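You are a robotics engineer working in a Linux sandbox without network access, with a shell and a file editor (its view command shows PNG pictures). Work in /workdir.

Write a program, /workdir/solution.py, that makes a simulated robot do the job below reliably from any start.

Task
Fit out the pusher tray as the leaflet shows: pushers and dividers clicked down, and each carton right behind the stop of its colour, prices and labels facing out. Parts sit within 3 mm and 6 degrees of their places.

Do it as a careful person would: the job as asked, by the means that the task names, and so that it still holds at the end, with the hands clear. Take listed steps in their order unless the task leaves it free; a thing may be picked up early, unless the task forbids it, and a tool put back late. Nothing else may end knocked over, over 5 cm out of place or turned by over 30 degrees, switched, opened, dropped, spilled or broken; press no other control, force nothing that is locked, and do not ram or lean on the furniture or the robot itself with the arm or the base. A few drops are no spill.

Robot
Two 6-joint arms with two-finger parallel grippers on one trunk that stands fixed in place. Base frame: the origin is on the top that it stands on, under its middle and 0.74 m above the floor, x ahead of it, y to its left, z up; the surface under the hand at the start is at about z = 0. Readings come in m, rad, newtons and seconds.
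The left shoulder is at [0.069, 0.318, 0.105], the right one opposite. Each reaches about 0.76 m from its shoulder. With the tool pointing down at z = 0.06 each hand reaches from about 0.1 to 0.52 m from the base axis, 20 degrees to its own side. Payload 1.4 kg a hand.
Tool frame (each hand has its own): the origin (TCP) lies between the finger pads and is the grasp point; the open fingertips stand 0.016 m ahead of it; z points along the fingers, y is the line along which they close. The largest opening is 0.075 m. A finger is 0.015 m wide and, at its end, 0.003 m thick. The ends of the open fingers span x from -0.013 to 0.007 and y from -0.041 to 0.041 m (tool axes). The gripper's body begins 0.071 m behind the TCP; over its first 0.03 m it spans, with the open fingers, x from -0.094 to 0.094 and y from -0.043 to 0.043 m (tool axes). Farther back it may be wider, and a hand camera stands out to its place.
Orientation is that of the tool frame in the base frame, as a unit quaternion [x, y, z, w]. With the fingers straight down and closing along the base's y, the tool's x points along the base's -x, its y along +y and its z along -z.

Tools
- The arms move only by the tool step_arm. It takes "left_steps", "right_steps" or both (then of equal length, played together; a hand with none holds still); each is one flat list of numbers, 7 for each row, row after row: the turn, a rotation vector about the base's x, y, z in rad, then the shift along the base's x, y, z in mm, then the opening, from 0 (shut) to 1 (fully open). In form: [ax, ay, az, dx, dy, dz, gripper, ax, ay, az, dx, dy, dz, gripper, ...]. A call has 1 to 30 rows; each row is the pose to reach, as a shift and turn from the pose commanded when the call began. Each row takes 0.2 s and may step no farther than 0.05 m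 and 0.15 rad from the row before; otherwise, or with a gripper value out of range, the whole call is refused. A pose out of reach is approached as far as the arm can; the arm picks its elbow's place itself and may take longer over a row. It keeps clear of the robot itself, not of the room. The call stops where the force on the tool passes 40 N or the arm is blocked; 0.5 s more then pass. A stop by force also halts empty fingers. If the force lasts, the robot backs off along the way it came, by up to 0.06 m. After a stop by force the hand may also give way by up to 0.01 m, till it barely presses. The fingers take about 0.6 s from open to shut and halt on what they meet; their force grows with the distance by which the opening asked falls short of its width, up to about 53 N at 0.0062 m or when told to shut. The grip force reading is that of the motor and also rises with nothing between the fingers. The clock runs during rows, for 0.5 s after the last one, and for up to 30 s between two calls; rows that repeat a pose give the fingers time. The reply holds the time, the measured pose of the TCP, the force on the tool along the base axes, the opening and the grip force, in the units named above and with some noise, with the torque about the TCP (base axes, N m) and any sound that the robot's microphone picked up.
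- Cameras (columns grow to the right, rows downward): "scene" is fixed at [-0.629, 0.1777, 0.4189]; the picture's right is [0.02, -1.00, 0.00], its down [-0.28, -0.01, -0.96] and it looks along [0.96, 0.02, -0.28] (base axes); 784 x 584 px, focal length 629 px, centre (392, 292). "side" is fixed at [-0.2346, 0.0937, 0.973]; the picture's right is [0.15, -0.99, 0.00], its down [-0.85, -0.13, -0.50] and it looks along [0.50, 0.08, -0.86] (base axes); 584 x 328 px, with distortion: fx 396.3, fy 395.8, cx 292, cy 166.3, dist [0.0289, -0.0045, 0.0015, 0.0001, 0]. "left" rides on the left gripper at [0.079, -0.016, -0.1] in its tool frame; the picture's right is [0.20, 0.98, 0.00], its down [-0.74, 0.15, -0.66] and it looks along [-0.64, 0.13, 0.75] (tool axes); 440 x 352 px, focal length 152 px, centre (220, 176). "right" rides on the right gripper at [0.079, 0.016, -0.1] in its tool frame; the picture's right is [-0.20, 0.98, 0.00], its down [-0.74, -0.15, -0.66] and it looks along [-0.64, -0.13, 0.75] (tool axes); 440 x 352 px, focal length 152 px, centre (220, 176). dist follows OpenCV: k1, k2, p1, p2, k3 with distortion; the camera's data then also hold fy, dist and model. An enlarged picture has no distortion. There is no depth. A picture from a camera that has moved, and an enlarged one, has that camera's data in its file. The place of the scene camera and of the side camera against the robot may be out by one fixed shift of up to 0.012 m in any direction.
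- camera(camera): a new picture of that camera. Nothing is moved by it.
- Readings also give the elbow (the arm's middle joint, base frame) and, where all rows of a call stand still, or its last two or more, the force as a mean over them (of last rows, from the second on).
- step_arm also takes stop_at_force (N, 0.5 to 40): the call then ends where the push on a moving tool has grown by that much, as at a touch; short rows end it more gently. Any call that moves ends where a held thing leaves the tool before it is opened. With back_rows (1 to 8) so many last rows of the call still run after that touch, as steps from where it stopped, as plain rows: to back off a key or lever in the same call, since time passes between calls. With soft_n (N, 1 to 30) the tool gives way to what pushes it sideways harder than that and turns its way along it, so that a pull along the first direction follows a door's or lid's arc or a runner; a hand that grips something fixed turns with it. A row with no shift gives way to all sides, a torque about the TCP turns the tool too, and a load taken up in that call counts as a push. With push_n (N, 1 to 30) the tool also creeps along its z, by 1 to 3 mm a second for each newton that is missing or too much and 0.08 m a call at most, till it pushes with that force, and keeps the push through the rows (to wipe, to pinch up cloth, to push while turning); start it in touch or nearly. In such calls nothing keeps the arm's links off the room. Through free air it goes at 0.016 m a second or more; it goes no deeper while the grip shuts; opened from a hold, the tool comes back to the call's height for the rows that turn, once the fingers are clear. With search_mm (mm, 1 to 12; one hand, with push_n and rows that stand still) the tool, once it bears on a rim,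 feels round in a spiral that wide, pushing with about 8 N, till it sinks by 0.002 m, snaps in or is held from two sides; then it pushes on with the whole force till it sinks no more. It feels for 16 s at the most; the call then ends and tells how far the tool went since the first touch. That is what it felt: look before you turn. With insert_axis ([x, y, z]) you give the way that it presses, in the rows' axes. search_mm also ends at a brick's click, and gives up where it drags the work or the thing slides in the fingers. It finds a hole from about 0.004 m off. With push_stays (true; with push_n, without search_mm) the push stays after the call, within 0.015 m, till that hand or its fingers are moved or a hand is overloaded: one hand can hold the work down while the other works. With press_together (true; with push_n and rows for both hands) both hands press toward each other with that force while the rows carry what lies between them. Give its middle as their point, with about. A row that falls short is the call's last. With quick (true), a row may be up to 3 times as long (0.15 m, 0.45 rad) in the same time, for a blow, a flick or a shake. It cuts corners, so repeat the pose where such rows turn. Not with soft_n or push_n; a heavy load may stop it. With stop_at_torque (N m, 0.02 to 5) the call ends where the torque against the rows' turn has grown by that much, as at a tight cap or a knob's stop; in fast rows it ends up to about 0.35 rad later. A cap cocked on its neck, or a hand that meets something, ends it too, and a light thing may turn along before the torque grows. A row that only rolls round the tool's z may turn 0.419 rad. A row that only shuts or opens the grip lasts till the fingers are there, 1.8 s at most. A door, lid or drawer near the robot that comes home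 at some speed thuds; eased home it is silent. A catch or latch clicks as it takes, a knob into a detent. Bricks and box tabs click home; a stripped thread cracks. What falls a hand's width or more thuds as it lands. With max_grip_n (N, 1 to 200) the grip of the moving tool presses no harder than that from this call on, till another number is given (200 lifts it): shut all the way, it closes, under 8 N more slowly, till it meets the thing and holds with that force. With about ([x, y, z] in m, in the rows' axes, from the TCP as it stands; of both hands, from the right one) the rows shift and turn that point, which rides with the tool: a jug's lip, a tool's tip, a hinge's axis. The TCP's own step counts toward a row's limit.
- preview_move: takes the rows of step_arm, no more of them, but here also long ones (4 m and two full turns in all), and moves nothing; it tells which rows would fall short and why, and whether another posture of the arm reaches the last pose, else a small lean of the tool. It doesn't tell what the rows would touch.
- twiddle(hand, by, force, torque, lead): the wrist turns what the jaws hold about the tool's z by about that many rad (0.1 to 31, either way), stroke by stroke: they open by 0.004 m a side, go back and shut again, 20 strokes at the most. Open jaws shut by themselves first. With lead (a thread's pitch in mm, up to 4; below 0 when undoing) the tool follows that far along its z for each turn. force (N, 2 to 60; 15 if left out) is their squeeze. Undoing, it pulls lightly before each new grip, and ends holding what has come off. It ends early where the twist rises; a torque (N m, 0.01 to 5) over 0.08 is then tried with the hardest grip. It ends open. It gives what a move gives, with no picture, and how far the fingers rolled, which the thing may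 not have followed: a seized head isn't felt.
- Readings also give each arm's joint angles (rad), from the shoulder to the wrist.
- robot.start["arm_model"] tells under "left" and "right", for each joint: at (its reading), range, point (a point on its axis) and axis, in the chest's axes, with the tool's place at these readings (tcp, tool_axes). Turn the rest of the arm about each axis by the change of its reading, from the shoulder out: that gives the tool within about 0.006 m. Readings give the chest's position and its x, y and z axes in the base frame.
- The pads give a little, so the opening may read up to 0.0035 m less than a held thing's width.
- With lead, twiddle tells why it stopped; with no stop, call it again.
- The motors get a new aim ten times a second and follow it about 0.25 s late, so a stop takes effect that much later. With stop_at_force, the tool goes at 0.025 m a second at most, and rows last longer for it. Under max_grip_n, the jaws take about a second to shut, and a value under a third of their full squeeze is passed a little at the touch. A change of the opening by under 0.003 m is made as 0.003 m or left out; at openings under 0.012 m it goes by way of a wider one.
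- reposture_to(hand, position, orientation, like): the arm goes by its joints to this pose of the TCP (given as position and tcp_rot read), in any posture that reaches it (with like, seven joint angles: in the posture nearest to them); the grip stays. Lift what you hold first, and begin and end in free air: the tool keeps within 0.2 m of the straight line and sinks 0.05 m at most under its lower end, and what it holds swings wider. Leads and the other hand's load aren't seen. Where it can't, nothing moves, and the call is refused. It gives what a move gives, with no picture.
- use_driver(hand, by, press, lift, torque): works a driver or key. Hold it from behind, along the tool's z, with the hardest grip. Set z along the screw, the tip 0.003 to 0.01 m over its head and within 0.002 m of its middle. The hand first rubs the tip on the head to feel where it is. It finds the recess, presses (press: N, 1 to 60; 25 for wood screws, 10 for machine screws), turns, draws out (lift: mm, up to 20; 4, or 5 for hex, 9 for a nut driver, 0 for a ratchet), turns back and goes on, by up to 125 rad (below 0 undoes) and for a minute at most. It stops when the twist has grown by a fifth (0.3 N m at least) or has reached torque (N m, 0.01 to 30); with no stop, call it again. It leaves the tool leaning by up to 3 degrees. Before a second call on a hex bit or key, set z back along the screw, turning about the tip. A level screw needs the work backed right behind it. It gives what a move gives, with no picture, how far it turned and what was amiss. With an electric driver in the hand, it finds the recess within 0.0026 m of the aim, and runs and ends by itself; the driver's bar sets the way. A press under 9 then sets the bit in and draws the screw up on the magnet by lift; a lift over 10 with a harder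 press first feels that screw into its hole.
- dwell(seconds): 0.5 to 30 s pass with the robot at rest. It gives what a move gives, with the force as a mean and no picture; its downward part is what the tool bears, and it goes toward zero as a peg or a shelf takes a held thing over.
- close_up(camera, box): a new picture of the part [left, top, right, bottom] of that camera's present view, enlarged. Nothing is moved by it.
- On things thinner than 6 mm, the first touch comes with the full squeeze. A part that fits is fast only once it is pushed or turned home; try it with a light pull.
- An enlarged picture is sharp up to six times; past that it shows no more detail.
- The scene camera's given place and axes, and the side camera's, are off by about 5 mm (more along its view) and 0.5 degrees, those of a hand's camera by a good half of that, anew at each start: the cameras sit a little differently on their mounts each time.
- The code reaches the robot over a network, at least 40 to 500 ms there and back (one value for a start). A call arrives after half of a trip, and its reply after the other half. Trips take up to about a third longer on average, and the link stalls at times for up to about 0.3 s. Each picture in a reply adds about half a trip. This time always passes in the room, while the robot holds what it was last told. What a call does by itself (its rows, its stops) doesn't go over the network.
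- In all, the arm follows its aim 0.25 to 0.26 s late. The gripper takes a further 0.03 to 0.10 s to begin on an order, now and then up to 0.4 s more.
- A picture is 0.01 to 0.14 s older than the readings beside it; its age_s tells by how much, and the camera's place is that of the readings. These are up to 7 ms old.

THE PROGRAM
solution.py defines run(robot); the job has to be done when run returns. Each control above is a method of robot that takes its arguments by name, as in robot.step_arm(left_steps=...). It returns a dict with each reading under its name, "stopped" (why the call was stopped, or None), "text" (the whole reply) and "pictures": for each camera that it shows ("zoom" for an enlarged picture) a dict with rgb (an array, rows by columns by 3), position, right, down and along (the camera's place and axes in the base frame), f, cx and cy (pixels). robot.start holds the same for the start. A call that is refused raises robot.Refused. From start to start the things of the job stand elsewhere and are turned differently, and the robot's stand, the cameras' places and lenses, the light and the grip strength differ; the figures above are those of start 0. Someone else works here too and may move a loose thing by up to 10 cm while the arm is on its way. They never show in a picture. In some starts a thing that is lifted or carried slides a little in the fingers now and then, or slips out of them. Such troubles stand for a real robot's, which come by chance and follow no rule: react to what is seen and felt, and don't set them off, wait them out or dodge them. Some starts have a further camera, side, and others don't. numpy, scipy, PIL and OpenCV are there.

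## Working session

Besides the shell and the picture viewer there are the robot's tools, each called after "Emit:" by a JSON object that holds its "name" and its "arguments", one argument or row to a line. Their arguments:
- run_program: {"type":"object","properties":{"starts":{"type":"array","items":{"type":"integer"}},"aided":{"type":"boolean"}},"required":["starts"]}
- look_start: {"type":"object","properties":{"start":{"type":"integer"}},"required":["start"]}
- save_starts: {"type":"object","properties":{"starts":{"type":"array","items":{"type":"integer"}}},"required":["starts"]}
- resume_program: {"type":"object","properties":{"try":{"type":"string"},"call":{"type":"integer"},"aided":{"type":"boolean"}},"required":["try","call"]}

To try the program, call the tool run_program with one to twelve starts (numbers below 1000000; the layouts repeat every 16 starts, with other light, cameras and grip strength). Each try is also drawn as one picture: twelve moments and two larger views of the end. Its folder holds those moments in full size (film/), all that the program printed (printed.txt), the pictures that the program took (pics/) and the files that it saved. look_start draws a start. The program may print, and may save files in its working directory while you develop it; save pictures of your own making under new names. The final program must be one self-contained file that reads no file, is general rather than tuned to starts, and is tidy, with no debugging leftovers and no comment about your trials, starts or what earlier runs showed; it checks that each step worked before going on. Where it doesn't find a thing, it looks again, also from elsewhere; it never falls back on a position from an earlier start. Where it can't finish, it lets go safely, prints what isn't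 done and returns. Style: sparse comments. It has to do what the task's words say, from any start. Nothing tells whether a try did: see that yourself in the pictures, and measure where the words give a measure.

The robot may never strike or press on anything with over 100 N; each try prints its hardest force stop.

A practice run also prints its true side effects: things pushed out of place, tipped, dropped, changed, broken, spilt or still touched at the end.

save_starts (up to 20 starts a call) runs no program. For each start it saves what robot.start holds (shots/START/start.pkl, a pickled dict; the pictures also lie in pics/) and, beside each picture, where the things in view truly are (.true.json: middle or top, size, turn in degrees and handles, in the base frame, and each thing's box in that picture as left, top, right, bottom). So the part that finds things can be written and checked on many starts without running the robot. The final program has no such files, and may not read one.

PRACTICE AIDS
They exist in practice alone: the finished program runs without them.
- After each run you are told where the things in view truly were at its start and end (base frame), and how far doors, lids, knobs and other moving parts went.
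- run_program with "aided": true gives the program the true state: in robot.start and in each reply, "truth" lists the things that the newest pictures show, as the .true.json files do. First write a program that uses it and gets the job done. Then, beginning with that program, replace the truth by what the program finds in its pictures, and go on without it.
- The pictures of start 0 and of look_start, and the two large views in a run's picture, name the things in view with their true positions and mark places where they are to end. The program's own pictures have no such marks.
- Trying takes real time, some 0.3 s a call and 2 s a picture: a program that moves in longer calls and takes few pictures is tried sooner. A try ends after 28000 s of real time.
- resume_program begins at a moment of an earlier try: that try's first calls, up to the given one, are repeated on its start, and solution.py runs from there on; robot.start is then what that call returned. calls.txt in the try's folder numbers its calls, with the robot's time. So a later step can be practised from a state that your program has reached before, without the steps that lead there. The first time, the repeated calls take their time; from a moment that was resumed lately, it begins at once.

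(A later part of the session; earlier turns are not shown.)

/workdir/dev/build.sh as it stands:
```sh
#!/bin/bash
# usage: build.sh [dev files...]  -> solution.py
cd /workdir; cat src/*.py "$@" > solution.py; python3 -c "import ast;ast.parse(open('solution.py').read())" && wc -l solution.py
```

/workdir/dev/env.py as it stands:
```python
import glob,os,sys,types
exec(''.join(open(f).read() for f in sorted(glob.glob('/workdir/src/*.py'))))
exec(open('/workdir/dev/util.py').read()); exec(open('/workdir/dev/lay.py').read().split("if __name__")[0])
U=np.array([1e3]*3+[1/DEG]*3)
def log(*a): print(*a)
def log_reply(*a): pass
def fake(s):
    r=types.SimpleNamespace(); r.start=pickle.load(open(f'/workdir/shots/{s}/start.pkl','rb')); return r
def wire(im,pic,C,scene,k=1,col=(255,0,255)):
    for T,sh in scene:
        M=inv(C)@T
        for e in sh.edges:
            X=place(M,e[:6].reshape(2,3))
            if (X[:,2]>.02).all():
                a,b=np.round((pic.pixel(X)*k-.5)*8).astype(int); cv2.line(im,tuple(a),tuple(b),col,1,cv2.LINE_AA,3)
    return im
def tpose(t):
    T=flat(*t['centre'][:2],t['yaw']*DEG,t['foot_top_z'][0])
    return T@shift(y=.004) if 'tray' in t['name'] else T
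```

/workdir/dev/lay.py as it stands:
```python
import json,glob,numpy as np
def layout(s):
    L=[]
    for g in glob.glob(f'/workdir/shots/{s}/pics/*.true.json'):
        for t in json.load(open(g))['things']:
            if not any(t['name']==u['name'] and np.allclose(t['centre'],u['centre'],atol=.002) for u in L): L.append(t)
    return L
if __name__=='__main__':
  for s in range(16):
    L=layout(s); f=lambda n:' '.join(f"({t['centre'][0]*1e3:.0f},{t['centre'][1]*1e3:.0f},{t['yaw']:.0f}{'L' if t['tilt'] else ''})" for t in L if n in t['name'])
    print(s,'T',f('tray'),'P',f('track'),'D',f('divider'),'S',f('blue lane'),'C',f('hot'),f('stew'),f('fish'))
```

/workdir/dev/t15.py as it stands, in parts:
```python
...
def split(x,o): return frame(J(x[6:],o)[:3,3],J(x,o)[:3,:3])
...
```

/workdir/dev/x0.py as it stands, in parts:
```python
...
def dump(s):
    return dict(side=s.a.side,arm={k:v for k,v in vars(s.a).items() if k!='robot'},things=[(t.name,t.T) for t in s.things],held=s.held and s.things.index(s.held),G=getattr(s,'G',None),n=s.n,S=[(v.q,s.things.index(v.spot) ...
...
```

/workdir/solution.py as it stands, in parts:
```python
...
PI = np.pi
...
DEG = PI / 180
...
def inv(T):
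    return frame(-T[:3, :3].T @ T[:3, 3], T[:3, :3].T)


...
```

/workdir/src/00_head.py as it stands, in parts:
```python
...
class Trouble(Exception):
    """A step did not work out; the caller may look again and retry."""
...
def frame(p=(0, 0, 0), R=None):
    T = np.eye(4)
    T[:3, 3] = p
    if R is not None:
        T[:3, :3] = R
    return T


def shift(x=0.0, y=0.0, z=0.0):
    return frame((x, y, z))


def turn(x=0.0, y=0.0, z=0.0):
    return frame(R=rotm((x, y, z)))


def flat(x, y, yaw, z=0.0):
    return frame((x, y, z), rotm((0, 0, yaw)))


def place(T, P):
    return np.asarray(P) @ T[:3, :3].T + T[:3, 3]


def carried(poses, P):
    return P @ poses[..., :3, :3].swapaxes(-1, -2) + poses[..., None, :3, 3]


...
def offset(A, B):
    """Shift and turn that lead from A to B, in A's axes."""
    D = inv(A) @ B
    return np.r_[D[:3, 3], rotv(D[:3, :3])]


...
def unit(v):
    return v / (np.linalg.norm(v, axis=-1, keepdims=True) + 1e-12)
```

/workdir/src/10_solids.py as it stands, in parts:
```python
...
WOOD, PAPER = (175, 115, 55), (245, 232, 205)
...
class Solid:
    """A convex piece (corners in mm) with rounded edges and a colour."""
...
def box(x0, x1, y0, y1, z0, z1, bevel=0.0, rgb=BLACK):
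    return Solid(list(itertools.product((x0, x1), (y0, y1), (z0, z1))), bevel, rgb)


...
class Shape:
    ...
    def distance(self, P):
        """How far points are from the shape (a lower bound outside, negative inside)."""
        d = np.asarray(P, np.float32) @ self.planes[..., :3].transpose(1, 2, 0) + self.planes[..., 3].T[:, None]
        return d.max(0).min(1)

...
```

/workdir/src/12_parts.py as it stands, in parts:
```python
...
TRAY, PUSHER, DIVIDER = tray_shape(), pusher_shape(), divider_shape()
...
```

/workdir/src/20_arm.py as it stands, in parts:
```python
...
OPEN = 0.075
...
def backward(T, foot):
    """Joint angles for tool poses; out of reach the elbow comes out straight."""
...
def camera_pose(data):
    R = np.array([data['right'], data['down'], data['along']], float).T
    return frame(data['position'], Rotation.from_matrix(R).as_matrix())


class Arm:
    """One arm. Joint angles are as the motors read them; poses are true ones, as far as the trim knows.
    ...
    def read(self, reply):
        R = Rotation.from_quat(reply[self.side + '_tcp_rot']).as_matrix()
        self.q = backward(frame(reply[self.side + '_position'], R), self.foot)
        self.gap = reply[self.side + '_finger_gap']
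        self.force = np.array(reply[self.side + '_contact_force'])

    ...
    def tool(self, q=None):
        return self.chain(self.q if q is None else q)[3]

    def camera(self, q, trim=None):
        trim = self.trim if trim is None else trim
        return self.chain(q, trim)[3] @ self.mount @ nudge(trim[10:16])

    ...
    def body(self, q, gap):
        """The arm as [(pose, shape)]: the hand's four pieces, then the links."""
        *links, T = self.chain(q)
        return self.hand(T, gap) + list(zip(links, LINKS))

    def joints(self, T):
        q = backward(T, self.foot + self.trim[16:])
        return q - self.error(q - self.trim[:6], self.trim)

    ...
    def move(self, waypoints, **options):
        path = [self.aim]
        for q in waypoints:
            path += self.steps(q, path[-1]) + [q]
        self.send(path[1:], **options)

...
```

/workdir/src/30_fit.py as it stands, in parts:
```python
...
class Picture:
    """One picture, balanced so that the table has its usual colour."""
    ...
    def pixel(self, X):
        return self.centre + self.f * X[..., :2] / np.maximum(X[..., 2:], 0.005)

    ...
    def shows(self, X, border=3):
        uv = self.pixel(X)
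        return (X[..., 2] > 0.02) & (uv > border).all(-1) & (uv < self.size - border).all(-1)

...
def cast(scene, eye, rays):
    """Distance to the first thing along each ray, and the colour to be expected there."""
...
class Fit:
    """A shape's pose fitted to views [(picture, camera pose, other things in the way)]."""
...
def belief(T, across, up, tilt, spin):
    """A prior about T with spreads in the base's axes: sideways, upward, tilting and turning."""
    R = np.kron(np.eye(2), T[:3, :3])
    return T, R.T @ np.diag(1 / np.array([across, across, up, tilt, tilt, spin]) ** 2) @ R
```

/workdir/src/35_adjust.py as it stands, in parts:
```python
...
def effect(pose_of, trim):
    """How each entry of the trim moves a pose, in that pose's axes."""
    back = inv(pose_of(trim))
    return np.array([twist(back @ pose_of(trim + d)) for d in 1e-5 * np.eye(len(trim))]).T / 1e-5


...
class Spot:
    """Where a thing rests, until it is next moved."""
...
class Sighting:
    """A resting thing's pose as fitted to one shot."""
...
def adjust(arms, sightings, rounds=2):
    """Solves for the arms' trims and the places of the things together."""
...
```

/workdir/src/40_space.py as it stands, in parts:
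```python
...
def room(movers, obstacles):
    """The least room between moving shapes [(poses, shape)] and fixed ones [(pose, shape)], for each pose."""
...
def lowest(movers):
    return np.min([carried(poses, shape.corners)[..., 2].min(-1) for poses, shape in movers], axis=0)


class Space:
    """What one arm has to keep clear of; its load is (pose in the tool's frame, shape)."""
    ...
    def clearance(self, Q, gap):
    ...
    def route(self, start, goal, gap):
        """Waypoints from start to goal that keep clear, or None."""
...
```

```bash
cd /workdir; cat >> src/12_parts.py <<'E'
def holder_shape():
    pockets = [box(x - w / 2 - 3, x + w / 2 + 3, s * 2.6, s * 5.6, 12, 24, 0.5, WOOD)
               for x, w in ((-78, 52), (0, 60), (78, 44)) for s in (-1, 1)]
    return Shape([box(-120, 120, -30, 30, 0, 12, 1.5, WOOD)] + pockets)


def wedge(half, rgb):
    return Solid([(x, y, z) for x in (-half, half) for y, z in ((-96, 0), (96, 265), (98, 263), (-93, 0))], 0, rgb)


HOLDER, LEAFLET = holder_shape(), Shape([wedge(210, PAPER)])
LEAFLET_ZONE = Shape([Solid([(x, y, z) for x in (-420, 340) for y, z in ((150, 0), (345, 275), (450, 275), (450, 0))])])
WALL = Shape([box(-1500, 1500, 410, 600, 0, 1500)])


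E
cat > src/45_shot.py <<'E'
# ---------------------------------------------------------------- looking

class Shot:
    """The pictures that a hand camera took from one place."""

    def __init__(self, arm, other, data):
        self.arm, self.q = arm, backward(camera_pose(data) @ inv(arm.mount), arm.foot)
        self.postures = [(arm, self.q, arm.gap), (other, other.q, other.gap)]
        self.effect = effect(lambda trim: arm.camera(self.q, trim), arm.trim)
        self.wide = Picture(data)
        self.pictures = [self.wide]
        self.raw = [data]  #D

    @property
    def C(self):
        return self.arm.camera(self.q)

    def robot(self):
        return MAST + [piece for arm, q, gap in self.postures
                       for piece in arm.body(q, gap) + [(frame(arm.foot), ARM_FOOT)]]

    def views(self, others):
        C, others = self.C, others + self.robot()
        return [(pic, C, others) for pic in self.pictures]

    def enlarge(self, middle, size):
        corner = np.clip(middle - size / 2, 0, self.wide.size - size)
        reply = self.arm.robot.close_up(camera=self.arm.side, box=np.r_[corner, corner + size].astype(int).tolist())
        self.pictures.append(Picture(reply['pictures']['zoom'], self.wide.table))
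        self.raw.append(reply['pictures']['zoom'])  #D

    def enlarge_on(self, P):
        X = place(inv(self.C), P)
        uv = self.wide.pixel(X[self.wide.shows(X)])
        if len(uv):
            share = max(((np.ptp(uv, axis=0) + 30) / self.wide.size).max(), 0.25)
            if share < 0.75:
                self.enlarge((uv.min(0) + uv.max(0)) / 2, share * self.wide.size)


def lookouts(arm):
    """Postures with the camera looking down from above all that stands on the table."""
    Q = np.random.default_rng(0).uniform((-2.3, -0.9, 0.7, 0.7, 1.0, -1.9), (2.3, 0.9, 2.4, 1.45, 2.14, 1.9), (9000, 6))
    hand = arm.hand(arm.tool(Q), OPEN)
    return Q[(lowest(hand) > 0.13) & (hand[0][0][:, 2, 2] < -0.55)]


def sharpness(C, P):
    """How well cameras at C would show the points, from 0 to 1, if nothing stood between."""
    X = carried(inv(C), P)
    far = np.linalg.norm(X, axis=-1)
    u, v = X[..., 0] / X[..., 2], X[..., 1] / X[..., 2]
    inside = (X[..., 2] > 0) & (np.abs(u) < 1.25) & (v > -1.05) & (v < -0.12)
    steep = (C[..., 2, 3:] - P[:, 2]) / far
    return inside * np.minimum(1, 0.3 / far) ** 2 * ((steep - 0.35) / 0.3).clip(0, 1)


E
cat > src/50_world.py <<'E'
# ---------------------------------------------------------------- the table and what stands on it

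class World:
    def __init__(self, robot):
        self.robot = robot
        self.arms = [Arm(robot, side) for side in ('left', 'right')]
        self.lookouts = {arm: lookouts(arm) for arm in self.arms}
        self.things, self.shots, self.sightings = [], [], []
        self.bounds, self.floor = [], 0.1

    def other(self, arm):
        return self.arms[arm is self.arms[0]]

    def scene(self, *but):
        return [(t.T, t.shape) for t in self.things if t.T is not None and t not in but]

    def space(self, arm, other_q=None):
        other = self.other(arm)
        fixed = self.bounds + MAST + [(frame(other.foot), ARM_FOOT)]
        return Space(arm, self.scene() + fixed + other.body(other.q if other_q is None else other_q, other.gap),
                     None, self.floor)

    def travel(self, arm, q):
        waypoints = self.space(arm).route(arm.aim, q, arm.gap)
        if waypoints is None:
            raise Trouble(f'no free way for the {arm.side} arm')
        arm.move(waypoints + [q])

    def rest_posture(self, arm):
        side = np.sign(arm.foot[1])
        Q = np.array([(side * a, -0.62, 1.95, 1.42, PI / 2, 0) for a in (1.2, 0.8, 0.4, 0, -0.4)])
        return Q[room(arm.body(Q, OPEN), self.bounds).argmax()]

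    def park(self, arm):
        q = self.rest_posture(arm)
        if np.abs(arm.aim - q).max() > 0.1:
            self.travel(arm, q)

    def shoot(self, arm):
        shot = Shot(arm, self.other(arm), self.robot.camera(camera=arm.side)['pictures'][arm.side])
        self.shots.append(shot)
        return shot

    def outlook(self, arm, P, need, earlier):
        """The free posture, unlike the earlier ones, that best shows the points; and how well it shows each."""
        Q, space = self.lookouts[arm], self.space(arm)
        C = arm.camera(Q)
        worth = sharpness(C, P)
        bias = np.exp(-0.06 * np.abs(Q - arm.q) @ (2, 1, 1, 1, 1, 0.5))
        for shot in earlier:
            bias *= 1 - np.exp(-np.sum((C[:, :3, 3] - shot.C[:3, 3]) ** 2, 1) / 0.16 ** 2
                               - np.sum((Q - shot.q) ** 2, 1) / 1.6 ** 2)
        gain, best = bias * (worth @ need), (0, None, None)
        for i in np.argsort(-gain)[:150]:
            if gain[i] > 1.1 * best[0] and space.clearance(Q[i, None], arm.gap)[0] > 0.022:
                to = P - C[i, :3, 3]
                depth = cast(space.obstacles + arm.body(Q[i], arm.gap), C[i, :3, 3], unit(to))[0]
                shown = worth[i] * (depth > np.linalg.norm(to, axis=1) - 0.025)
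                if bias[i] * (shown @ need) > best[0]:
                    best = bias[i] * (shown @ need), Q[i], shown
        return best[1:]

    def rise(self):
        for arm in self.arms:
            T = arm.tool()
            lifted = arm.joints(frame((*T[:2, 3], max(T[2, 3], 0.165)), T[:3, :3]))
            lifted[3] = min(lifted[3], 1.5)
            arm.move([lifted, np.array([arm.q[0], -0.62, 1.95, 1.42, PI / 2, 0])])

    def lock_on(self, shot, T, spread):
        """Fits the tray in a shot whose camera may be turned by that much."""
        C, views = shot.C, shot.views([])
        grid = np.arange(-3, 4) * 2 * DEG
        tries = [C @ turn(a, b) @ inv(C) @ T for a in grid for b in grid if np.hypot(a, b) < spread + DEG]
        T = max((Fit(views[:1], TRAY, S, belief(S, 0.02, 0.01, 0.05, 0.05), (7, 5, 3, 2, 1.2, 0.7), 10) for S in tries),
                key=lambda fit: fit.score).T
        return Fit(views, TRAY, T, belief(T, 0.02, 0.01, 0.05, 0.05), (2, 1.5, 1, 0.7))

    def calibrate(self, arm):
        self.park(self.other(arm))
        earlier, good = [], 0
        while good < 6:
            if len(earlier) > 12:
                raise Trouble(f'the {arm.side} camera does not make out the tray')
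            P = place(self.tray.T, [(x, y, 0.022) for x in (-0.1, 0, 0.1) for y in (-0.09, 0.085)])
            q, _ = self.outlook(arm, P, np.ones(len(P)), earlier)
            self.travel(arm, q)
            shot = self.shoot(arm)
            shot.enlarge_on(place(self.tray.T, TRAY.corners * 1.1))
            earlier.append(shot)
            fit = self.lock_on(shot, self.tray.T, (6, 6, 4, 2, 2, 2)[good] * DEG)
            log('tray', arm.side, round(fit.score, 2), round(fit.seen), offset(self.tray.T, fit.T) * U, q)  #D
            if fit.score > 0.4 and fit.seen > 100:
                good += 1
                self.sightings.append(Sighting(shot, self.tray.spot, fit))
                adjust(self.arms, self.sightings)

    def scan(self, arm, P, most):
        """Takes shots until the points have been well seen from several sides."""
        self.park(self.other(arm))
        need, shots = np.ones(len(P)), []
        while len(shots) < most and need.mean() > 0.1:
            q, shown = self.outlook(arm, P, need, shots)
            if q is None:
                break
            self.travel(arm, q)
            shots.append(self.shoot(arm))
            for u in (0.25, 0.75):
                shots[-1].enlarge(shots[-1].wide.size * (u, 0.25), shots[-1].wide.size / 2)
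            need *= 1 - 0.6 * shown
            log('scan', arm.side, q, need.mean() * 100)  #D
        return shots

    def survey(self):
        P = place(self.tray.T, [(x, y, 0.03) for x in np.arange(-0.46, 0.55, 0.05) for y in np.arange(-0.27, 0.26, 0.05)])
        P = P[LEAFLET_ZONE.distance(place(inv(self.tray.T), P) - (0, 0.07, 0)) > 0]
        far = cdist(P, [arm.foot for arm in self.arms])
        return [shot for k, arm in list(enumerate(self.arms))[::-1]
                for shot in self.scan(arm, P[(far.argmin(1) == k) & (far.min(1) > 0.1)], 12)]


E
cat > dev/dbg.py <<'E'
import pickle, time
np.set_printoptions(linewidth=200, suppress=True, precision=1)
U = np.array([1e3] * 3 + [1 / DEG] * 3)
T0 = time.time()
def log(*a):
    with open('log.txt', 'a') as f: print('%4d' % (time.time() - T0), *a, file=f)
def log_reply(arm, reply):
    extra = ' '.join(l for l in reply['text'].split('\n') if not l.startswith(('left', 'right', 'chest', 'clock')))
    if reply['stopped'] or extra.strip() or np.linalg.norm(arm.force) > 12: log('   reply', arm.side, arm.force, reply['stopped'], extra[:200])
def tpose(t):
    T = flat(*t['centre'][:2], t['yaw'] * DEG, t['foot_top_z'][0])
    return T @ shift(y=.004) if 'tray' in t['name'] else T
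E
cat > dev/c0.py <<'E'
import types
def run(robot):
    w = World(robot); w.rise(); a = w.arms[0]
    for h in (0, -.8):
        w.travel(a, np.array([h, -0.3, 1.75, 1.43, PI / 2, 0])); w.shoot(a)
    t = [t for t in robot.start['truth'] if 'tray' in t['name']] or [t for t in robot.camera(camera='left')['truth'] if 'tray' in t['name']]
    T = tpose(t[0]) @ flat(.005, -.005, .02)
    class Tr:
        shape = TRAY; spot = Spot(T); T = property(lambda s: s.spot.T)
    w.tray = Tr(); w.bounds = [(T, WALL), (T, LEAFLET_ZONE)]
    try:
        for a in w.arms: w.calibrate(a); log(a.trim[:10] / DEG, a.trim[10:16] * U, a.trim[16:] * 1e3)
        n = len(w.shots); w.survey()
    finally:
        pickle.dump(dict(trim=[a.trim for a in w.arms], tray=w.tray.T, shots=[dict(raw=s.raw, postures=[(a.side, q, g) for a, q, g in s.postures]) for s in w.shots]), open('data.pkl', 'wb'))
E
dev/build.sh dev/dbg.py dev/c0.py
cat > dev/t21.py <<'E'
exec(open('/workdir/dev/env.py').read())
r=fake(10); w=World(r); a=w.arms[0]; print(len(w.lookouts[a]))
for q in ([0,-0.62, 1.95, 1.42, PI / 2, 0],[0,-0.3, 1.75, 1.43, PI / 2, 0]):
    q=np.array(q); print(a.tool(q)[:3,3],a.camera(q)[:3,3],w.space(a).clearance(q[None],OPEN))
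T=tpose(next(t for t in layout(10) if 'tray' in t['name'])); w.bounds=[(T,WALL),(T,LEAFLET_ZONE)]
P = place(T, [(x, y, 0.022) for x in (-0.1, 0, 0.1) for y in (-0.09, 0.085)])
for a in w.arms:
    t=time.time(); print(w.rest_posture(a)); q,s=w.outlook(a,P,np.ones(6),[]); print(q,s,time.time()-t); print(w.space(a).route(w.rest_posture(a),q,OPEN),time.time()-t)
    print(np.abs(a.joints(a.tool(q))-q).max())
E
python3 dev/t21.py
```

```text
962 solution.py
2519
[0.2 0.3 0.2] [0.09 0.28 0.26] [0.02]
[0.26 0.3  0.2 ] [0.16 0.28 0.28] [0.02]
[ 1.2  -0.62  1.95  1.42  1.57  0.  ]
[-0.49  0.1   1.55  1.3   1.68  1.39] [1.   1.   0.97 0.9  0.56 0.  ] 0.008447647094726562
[array([-0.49,  0.1 ,  1.55,  1.3 ,  1.68,  1.39])] 0.015151023864746094
2.220446049250313e-16
[-0.8  -0.62  1.95  1.42  1.57  0.  ]
[ 0.94  0.25  1.26  1.31  1.65 -0.03] [0.38 0.68 0.67 1.   0.82 1.  ] 0.021661758422851562
None 0.4136826992034912
4.440892098500626e-16
```

```bash
cd /workdir; cat >> dev/t21.py <<'E'
np.set_printoptions(precision=3)
l,a=w.arms; l.q=w.rest_posture(l); q,s=w.outlook(a,P,np.ones(6),[]); sp=w.space(a)
Q=np.linspace(w.rest_posture(a),q,12); print(sp.clearance(Q,OPEN),lowest(a.body(Q,OPEN)[:4]), sp.route(Q[0],q,OPEN))
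Q=np.array([(-a, -0.62, 1.95, 1.42, PI / 2, 0) for a in (1.2, 0.8, 0.4, 0, -0.4)]); print(room(a.body(Q,OPEN),w.bounds),sp.clearance(Q,OPEN))
b=a.body(Q,OPEN); print([room([(inv(b[4][0])@T,sh)],[(np.eye(4),LINKS[0])])[0] for T,sh in b[:4]])
E
python3 dev/t21.py | tail -4
```

```text
4.440892098500626e-16
[ 0.007 -0.015 -0.031 -0.048 -0.043 -0.065 -0.061 -0.043 -0.017  0.013  0.021  0.023] [0.18  0.187 0.193 0.197 0.2   0.201 0.2   0.198 0.194 0.188 0.181 0.172] None
[ 0.006  0.012 -0.02  -0.015  0.01 ] [ 0.006  0.007 -0.02  -0.015  0.01 ]
[np.float64(0.03), np.float64(0.03), np.float64(0.03), np.float64(0.03)]
```

```bash
cd /workdir; python3 - <<'E'
p='src/12_parts.py'; s=open(p).read()
s=s.replace("for x in (-420, 340)","for x in (-380, 270)").replace("410, 600","425, 600")
open(p,'w').write(s)
p='src/50_world.py'; s=open(p).read()
s=s.replace('''        Q = np.array([(side * a, -0.62, 1.95, 1.42, PI / 2, 0) for a in (1.2, 0.8, 0.4, 0, -0.4)])
        return Q[room(arm.body(Q, OPEN), self.bounds).argmax()]''','''        Q = np.array([(side * a, -0.62 - back, 1.95 + back, 1.42, PI / 2, 0)
                      for back in (0, 0.25, 0.45) for a in (1.0, 0.5, 0)])
        return Q[room(arm.body(Q, OPEN), self.bounds + MAST).argmax()]''')
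open(p,'w').write(s)
E
cat > dev/t21.py <<'E'
exec(open('/workdir/dev/env.py').read())
for s in range(16):
    r=fake(s); w=World(r)
    T=tpose(next(t for t in layout(s) if 'tray' in t['name'])); w.bounds=[(T,WALL),(T,LEAFLET_ZONE)]
    for a in w.arms: a.q0=a.q; a.q=w.rest_posture(a)
    out=[]
    for a in w.arms:
        q0=np.array([a.q0[0], -0.62, 1.95, 1.42, PI / 2, 0]); out+=[a.q[:2],(w.space(a).clearance(np.array([q0,a.q]),OPEN)*1e3).round(),w.space(a).route(q0,a.q,OPEN) is not None]
    print(s,*out)
E
python3 dev/t21.py; dev/build.sh dev/dbg.py dev/c0.py
```

```text
0 [ 1.   -0.62] [25. 25.] True [-1.   -0.62] [25. 25.] True
1 [ 1.   -0.62] [25. 25.] True [-1.   -0.62] [25. 25.] True
2 [ 1.   -0.62] [25. 25.] True [-1.   -0.62] [25. 25.] True
3 [ 1.   -0.62] [25. 25.] True [-1.   -0.62] [25. 25.] True
4 [ 1.   -0.62] [25. 25.] True [-1.   -0.62] [25. 25.] True
5 [ 1.   -0.62] [25. 25.] True [-1.   -0.62] [25. 25.] True
6 [ 1.   -0.62] [25. 25.] True [-1.   -0.62] [25. 25.] True
7 [ 1.   -0.62] [25. 25.] True [-1.   -0.62] [25. 25.] True
8 [ 1.   -0.62] [25. 25.] True [-1.   -0.62] [25. 25.] True
9 [ 1.   -0.62] [25. 25.] True [-1.   -0.62] [25. 25.] True
10 [ 1.   -0.62] [25. 25.] True [-1.   -0.87] [15.  3.] True
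11 [ 1.   -0.62] [25. 25.] True [-1.   -0.62] [25. 25.] True
12 [ 1.   -0.62] [25. 25.] True [-1.   -0.62] [25. 25.] True
13 [ 1.   -0.62] [25. 25.] True [-1.   -0.62] [25. 25.] True
14 [ 1.   -0.62] [25. 25.] True [-1.   -0.62] [25. 25.] True
15 [ 1.   -0.62] [25. 25.] True [-1.   -0.62] [25. 25.] True
963 solution.py
```

Emit:
{"name": "run_program", "arguments": {
  "starts": [3,10],
  "aided": true
}}

```text
start 3: the program crashed; ended at 9 s after 6 calls; force stops 0; side effects: none; picture: runs/014_start3/film.png
truly, at the start (base frame, m): shelf tray middle [0.383, 0.105, 0.013], turned -132.0 degrees; red lane stop middle [0.388, 0.372, 0.034], turned -155.0 degrees; hot spice carton middle [0.079, -0.127, 0.048], turned -107.0 degrees; green lane stop middle [0.529, 0.439, 0.034], turned -155.0 degrees; stew spice carton middle [0.187, 0.146, 0.048], turned -110.0 degrees; blue lane stop middle [0.458, 0.405, 0.034], turned -155.0 degrees; fish spice carton middle [0.089, 0.106, 0.048], turned -164.0 degrees; pusher track middle [0.516, 0.018, 0.017], turned 120.0 degrees; pusher track middle [0.143, -0.071, 0.017], turned -137.0 degrees; pusher track middle [0.293, -0.263, 0.017], turned -115.0 degrees; shelf divider middle [0.544, 0.163, 0.026], turned -135.0 degrees; shelf divider middle [0.56, 0.21, 0.005], turned 43.0 degrees; shelf divider middle [0.656, 0.19, 0.026], turned -136.0 degrees; shelf divider middle [0.661, 0.313, 0.026], turned -146.0 degrees; pusher paddle middle [0.33, -0.28, 0.033], slid to 0.0002 (shut 0.0, open 0.114); stop holder middle [0.458, 0.405, 0.012], turned -155.0 degrees
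truly, at the end (base frame, m): shelf tray middle [0.383, 0.105, 0.013], turned -132.0 degrees; red lane stop middle [0.388, 0.372, 0.034], turned -155.0 degrees; hot spice carton middle [0.079, -0.127, 0.048], turned -107.0 degrees; green lane stop middle [0.529, 0.439, 0.034], turned -155.0 degrees; stew spice carton middle [0.187, 0.146, 0.048], turned -110.0 degrees; blue lane stop middle [0.458, 0.405, 0.034], turned -155.0 degrees; fish spice carton middle [0.089, 0.106, 0.048], turned -164.0 degrees; pusher track middle [0.516, 0.018, 0.017], turned 120.0 degrees; pusher track middle [0.143, -0.071, 0.017], turned -137.0 degrees; pusher track middle [0.293, -0.263, 0.017], turned -115.0 degrees; shelf divider middle [0.544, 0.163, 0.026], turned -135.0 degrees; shelf divider middle [0.56, 0.21, 0.005], turned 43.0 degrees; shelf divider middle [0.656, 0.19, 0.026], turned -136.0 degrees; shelf divider middle [0.661, 0.313, 0.026], turned -146.0 degrees; pusher paddle middle [0.33, -0.28, 0.033], slid to 0.0002 (shut 0.0, open 0.114); pusher paddle middle [0.171, -0.101, 0.033], slid to 0.0002 (shut 0.0, open 0.114)
truly, parts that move: pusher paddle slides from 0 (shut) to 114 (open) mm: 0.2 at the start, 0.2 to 0.2 on the way, 0.2 at the end
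Traceback (most recent call last):
  File "solution.py", line 956, in run
    class Tr:
  File "solution.py", line 957, in Tr
    shape = TRAY; spot = Spot(T); T = property(lambda s: s.spot.T)
                              ^
NameError: name 'T' is not defined. Did you mean: 'T0'?

start 10: the program crashed; ended at 12 s after 6 calls; force stops 0; side effects: none; picture: runs/014_start10/film.png
truly, at the start (base frame, m): shelf tray middle [0.24, 0.121, 0.013], turned -137.0 degrees; red lane stop middle [0.352, 0.313, 0.034], turned -125.0 degrees; hot spice carton middle [-0.111, -0.014, 0.048], turned -123.0 degrees; green lane stop middle [0.441, 0.441, 0.034], turned -125.0 degrees; stew spice carton middle [0.029, 0.14, 0.048], turned 117.0 degrees; blue lane stop middle [0.396, 0.377, 0.034], turned -125.0 degrees; fish spice carton middle [0.01, -0.121, 0.048], turned -138.0 degrees; pusher track middle [0.136, -0.018, 0.017], turned 50.0 degrees; pusher track middle [-0.167, -0.114, 0.017], turned -110.0 degrees; pusher track middle [0.312, -0.018, 0.017], turned 140.0 degrees; shelf divider middle [0.359, 0.196, 0.026], turned -135.0 degrees; shelf divider middle [0.449, 0.211, 0.026], turned -134.0 degrees; shelf divider middle [0.474, 0.233, 0.026], turned -135.0 degrees; shelf divider middle [0.545, 0.305, 0.026], turned -150.0 degrees; stop holder middle [0.396, 0.377, 0.012], turned -125.0 degrees; pusher paddle middle [0.285, -0.049, 0.033], slid to 0.0002 (shut 0.0, open 0.114)
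truly, at the end (base frame, m): shelf tray middle [0.24, 0.121, 0.013], turned -137.0 degrees; red lane stop middle [0.352, 0.313, 0.034], turned -125.0 degrees; hot spice carton middle [-0.111, -0.014, 0.048], turned -123.0 degrees; green lane stop middle [0.441, 0.441, 0.034], turned -125.0 degrees; stew spice carton middle [0.029, 0.14, 0.048], turned 117.0 degrees; blue lane stop middle [0.396, 0.377, 0.034], turned -125.0 degrees; fish spice carton middle [0.01, -0.121, 0.048], turned -138.0 degrees; pusher track middle [0.136, -0.018, 0.017], turned 50.0 degrees; pusher track middle [-0.167, -0.114, 0.017], turned -110.0 degrees; pusher track middle [0.312, -0.018, 0.017], turned 140.0 degrees; shelf divider middle [0.359, 0.196, 0.026], turned -135.0 degrees; shelf divider middle [0.449, 0.211, 0.026], turned -134.0 degrees; shelf divider middle [0.474, 0.233, 0.026], turned -135.0 degrees; shelf divider middle [0.545, 0.305, 0.026], turned -150.0 degrees; pusher paddle middle [0.104, 0.008, 0.033], slid to 0.0002 (shut 0.0, open 0.114); pusher paddle middle [0.285, -0.049, 0.033], slid to 0.0002 (shut 0.0, open 0.114)
truly, parts that move: pusher paddle slides from 0 (shut) to 114 (open) mm: 0.2 at the start, 0.2 to 0.2 on the way, 0.2 at the end
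Traceback (most recent call last):
  File "solution.py", line 956, in run
    class Tr:
  File "solution.py", line 957, in Tr
    shape = TRAY; spot = Spot(T); T = property(lambda s: s.spot.T)
                              ^
NameError: name 'T' is not defined. Did you mean: 'T0'?
```

```bash
cd /workdir; python3 - <<'E'
p='dev/c0.py'; s=open(p).read()
s=s.replace("shape = TRAY; spot = Spot(T); T = property(lambda s: s.spot.T)","shape = TRAY; T = property(lambda s: s.spot.T)").replace("w.tray = Tr();","w.tray = Tr(); w.tray.spot = Spot(T);")
open(p,'w').write(s)
E
dev/build.sh dev/dbg.py dev/c0.py
```

```text
963 solution.py
```

Emit:
{"name": "run_program", "arguments": {
  "starts": [3],
  "aided": true
}}

```text
start 3: the program ran to its end; ended at 201 s after 144 calls; force stops 0; side effects: none; picture: runs/015_start3/film.png
truly, at the start (base frame, m): shelf tray middle [0.383, 0.105, 0.013], turned -132.0 degrees; red lane stop middle [0.388, 0.372, 0.034], turned -155.0 degrees; hot spice carton middle [0.079, -0.127, 0.048], turned -107.0 degrees; green lane stop middle [0.529, 0.439, 0.034], turned -155.0 degrees; stew spice carton middle [0.187, 0.146, 0.048], turned -110.0 degrees; blue lane stop middle [0.458, 0.405, 0.034], turned -155.0 degrees; fish spice carton middle [0.089, 0.106, 0.048], turned -164.0 degrees; pusher track middle [0.516, 0.018, 0.017], turned 120.0 degrees; pusher track middle [0.143, -0.071, 0.017], turned -137.0 degrees; pusher track middle [0.293, -0.263, 0.017], turned -115.0 degrees; shelf divider middle [0.544, 0.163, 0.026], turned -135.0 degrees; shelf divider middle [0.56, 0.21, 0.005], turned 43.0 degrees; shelf divider middle [0.656, 0.19, 0.026], turned -136.0 degrees; shelf divider middle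 [0.661, 0.313, 0.026], turned -146.0 degrees; pusher paddle middle [0.33, -0.28, 0.033], slid to 0.0002 (shut 0.0, open 0.114); stop holder middle [0.458, 0.405, 0.012], turned -155.0 degrees
truly, at the end (base frame, m): shelf tray middle [0.383, 0.105, 0.013], turned -132.0 degrees; red lane stop middle [0.388, 0.372, 0.034], turned -155.0 degrees; hot spice carton middle [0.079, -0.127, 0.048], turned -107.0 degrees; green lane stop middle [0.529, 0.439, 0.034], turned -155.0 degrees; stew spice carton middle [0.187, 0.146, 0.048], turned -110.0 degrees; blue lane stop middle [0.458, 0.405, 0.034], turned -155.0 degrees; fish spice carton middle [0.089, 0.106, 0.048], turned -164.0 degrees; pusher track middle [0.516, 0.018, 0.017], turned 120.0 degrees; pusher track middle [0.143, -0.071, 0.017], turned -137.0 degrees; pusher track middle [0.293, -0.263, 0.017], turned -115.0 degrees; shelf divider middle [0.544, 0.163, 0.026], turned -135.0 degrees; shelf divider middle [0.56, 0.21, 0.005], turned 43.0 degrees; shelf divider middle [0.656, 0.19, 0.026], turned -136.0 degrees; shelf divider middle [0.661, 0.313, 0.026], turned -146.0 degrees; pusher paddle middle [0.171, -0.101, 0.033], slid to 0.0002 (shut 0.0, open 0.114); pusher paddle middle [0.33, -0.28, 0.033], slid to 0.0002 (shut 0.0, open 0.114)
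truly, parts that move: pusher paddle slides from 0 (shut) to 114 (open) mm: 0.2 at the start, 0.2 to 0.2 on the way, 0.2 at the end
```

```bash
cd /workdir; cat runs/015_start3/log.txt | cut -c1-150
```

```text
  10 tray left 0.81 481 [-6.4 -3.2 -3.9 -1.8 -0.6  0.3] [-0.5  0.1  1.6  1.3  1.7  1.4]
  15 tray left 0.86 462 [ 2.   3.6  1.3 -0.2 -1.  -0.1] [-0.3  0.2  1.3  1.4  1.7 -0.7]
  18 tray left 0.79 413 [ 1.7  1.1 -0.7 -0.  -0.  -0.2] [-0.7 -0.5  2.   1.2  1.5  0.3]
  22 tray left 0.8 383 [ 2.   2.7  1.3  0.5 -0.6 -0.1] [-0.7 -0.7  2.2  0.9  1.1 -1.7]
  24 tray left 0.84 385 [-0.6 -1.5 -2.  -0.3  0.5 -0. ] [ 0.3  0.1  1.7  1.2  2.1 -1.3]
  30 tray left 0.81 382 [-0.8 -0.9 -3.2  0.1  1.  -0.1] [ 0.  -0.2  1.7  0.9  2.1  1.6]
  30 [ 0.  -0.  -0.3 -1.2 -0.3  1.5 -0.1 -0.1  0.2  0.4] [ 1.6 -0.7 -0.3 -0.3  0.  -0.1] [-5.8 -2.1 -0.9]
  37 tray right 0.71 354 [14.6 -4.5 -7.4 -3.3 -2.6 -0.2] [ 1.   0.5  0.9  1.3  1.9 -0.4]
  42 tray right 0.81 494 [-3.8  6.5  2.9 -0.  -0.7 -0.6] [0.9 0.4 1.2 1.4 1.6 1.7]
  48 tray right 0.73 409 [-3.4 -2.5  1.6 -0.5 -0.2  0.1] [ 1.4  0.   1.8  0.7  2.  -1.8]
  50 tray right 0.66 313 [ 2.   1.1 -7.4  0.3 -0.5  0. ] [ 0.7 -0.5  2.1  0.9  1.2 -1.8]
  55 tray right 0.81 319 [-0.6 -1.5 -0.   0.2 -0.2 -0.2] [ 0.8 -0.3  2.   0.9  1.5  1. ]
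  57 tray right 0.74 428 [ 0.6  3.5 -1.5  0.2 -0.  -0.3] [0.5 0.7 0.8 1.1 1.1 1.2]
  57 [ 0.6 -0.4  0.2 -3.   3.1 -1.5  0.4  0.1 -0.1  0.4] [-2.6 -0.3  1.4  0.3 -0.2 -0. ] [-13.    5.1  -1.2]
  60 scan right [ 0.7 -0.6  2.   1.4  1.7  0.8] 77.50927600357512
  64 scan right [ 0.9  0.1  1.5  1.4  1.5 -1.1] 63.09765264188264
  67 scan right [ 1.9 -0.6  2.1  1.4  1.1 -1.9] 51.45339102566463
  72 scan right [ 0.1 -0.6  2.1  1.4  1.2 -0.8] 41.97195512838297
  76 scan right [ 0.  -0.3  1.8  1.4  1.1  1.6] 36.227578132957554
  80 scan right [ 2.2 -0.6  2.1  1.4  1.7  0.8] 31.087161782758482
  84 scan right [ 0.8 -0.   1.6  1.3  2.   1.3] 26.69714472654434
  87 scan right [-0.5 -0.   1.7  1.3  1.4  0.6] 22.659322725262353
  90 scan right [0.4 0.2 1.4 1.2 1.7 1.8] 21.1066629179634
  94 scan right [ 1.9 -0.5  1.9  1.4  2.   1.9] 19.62601477469578
  99 scan right [ 0.2 -0.7  1.7  1.4  1.7 -1.9] 18.575924526958755
 102 scan right [-0.1 -0.3  1.9  1.3  1.2 -1.7] 17.693839176729917
 108 scan left [ 0.2  0.1  1.6  1.4  1.9 -1.3] 82.78516567763442
 113 scan left [-0.   0.3  1.2  1.3  1.5  1.9] 68.93445118212716
 116 scan left [-0.6  0.4  1.2  1.3  1.6  0.8] 59.494893754334875
 118 scan left [-1.  -0.5  2.1  1.3  1.4 -0.2] 50.231559117610914
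 121 scan left [ 0.3 -0.4  1.8  1.3  1.8  1. ] 43.454178072853985
 124 scan left [ 0.2  0.6  0.9  1.2  1.2 -1.2] 37.81257597702255
 127 scan left [-0.4  0.5  0.9  1.1  1.  -1.8] 34.7552175914086
 130 scan left [-0.7 -0.1  1.7  1.4  1.9 -1.5] 31.468564412265927
 133 scan left [ 0.9  0.1  1.5  1.4  1.9 -1.9] 28.296189108725894
 135 scan left [ 0.3  0.2  1.5  1.1  2.  -1.9] 24.496002989298646
 139 scan left [0.5 0.4 1.  1.3 2.  0.4] 21.941430025007293
 143 scan left [-1.7 -0.3  1.9  1.4  1.4 -1. ] 19.446419576525383
```

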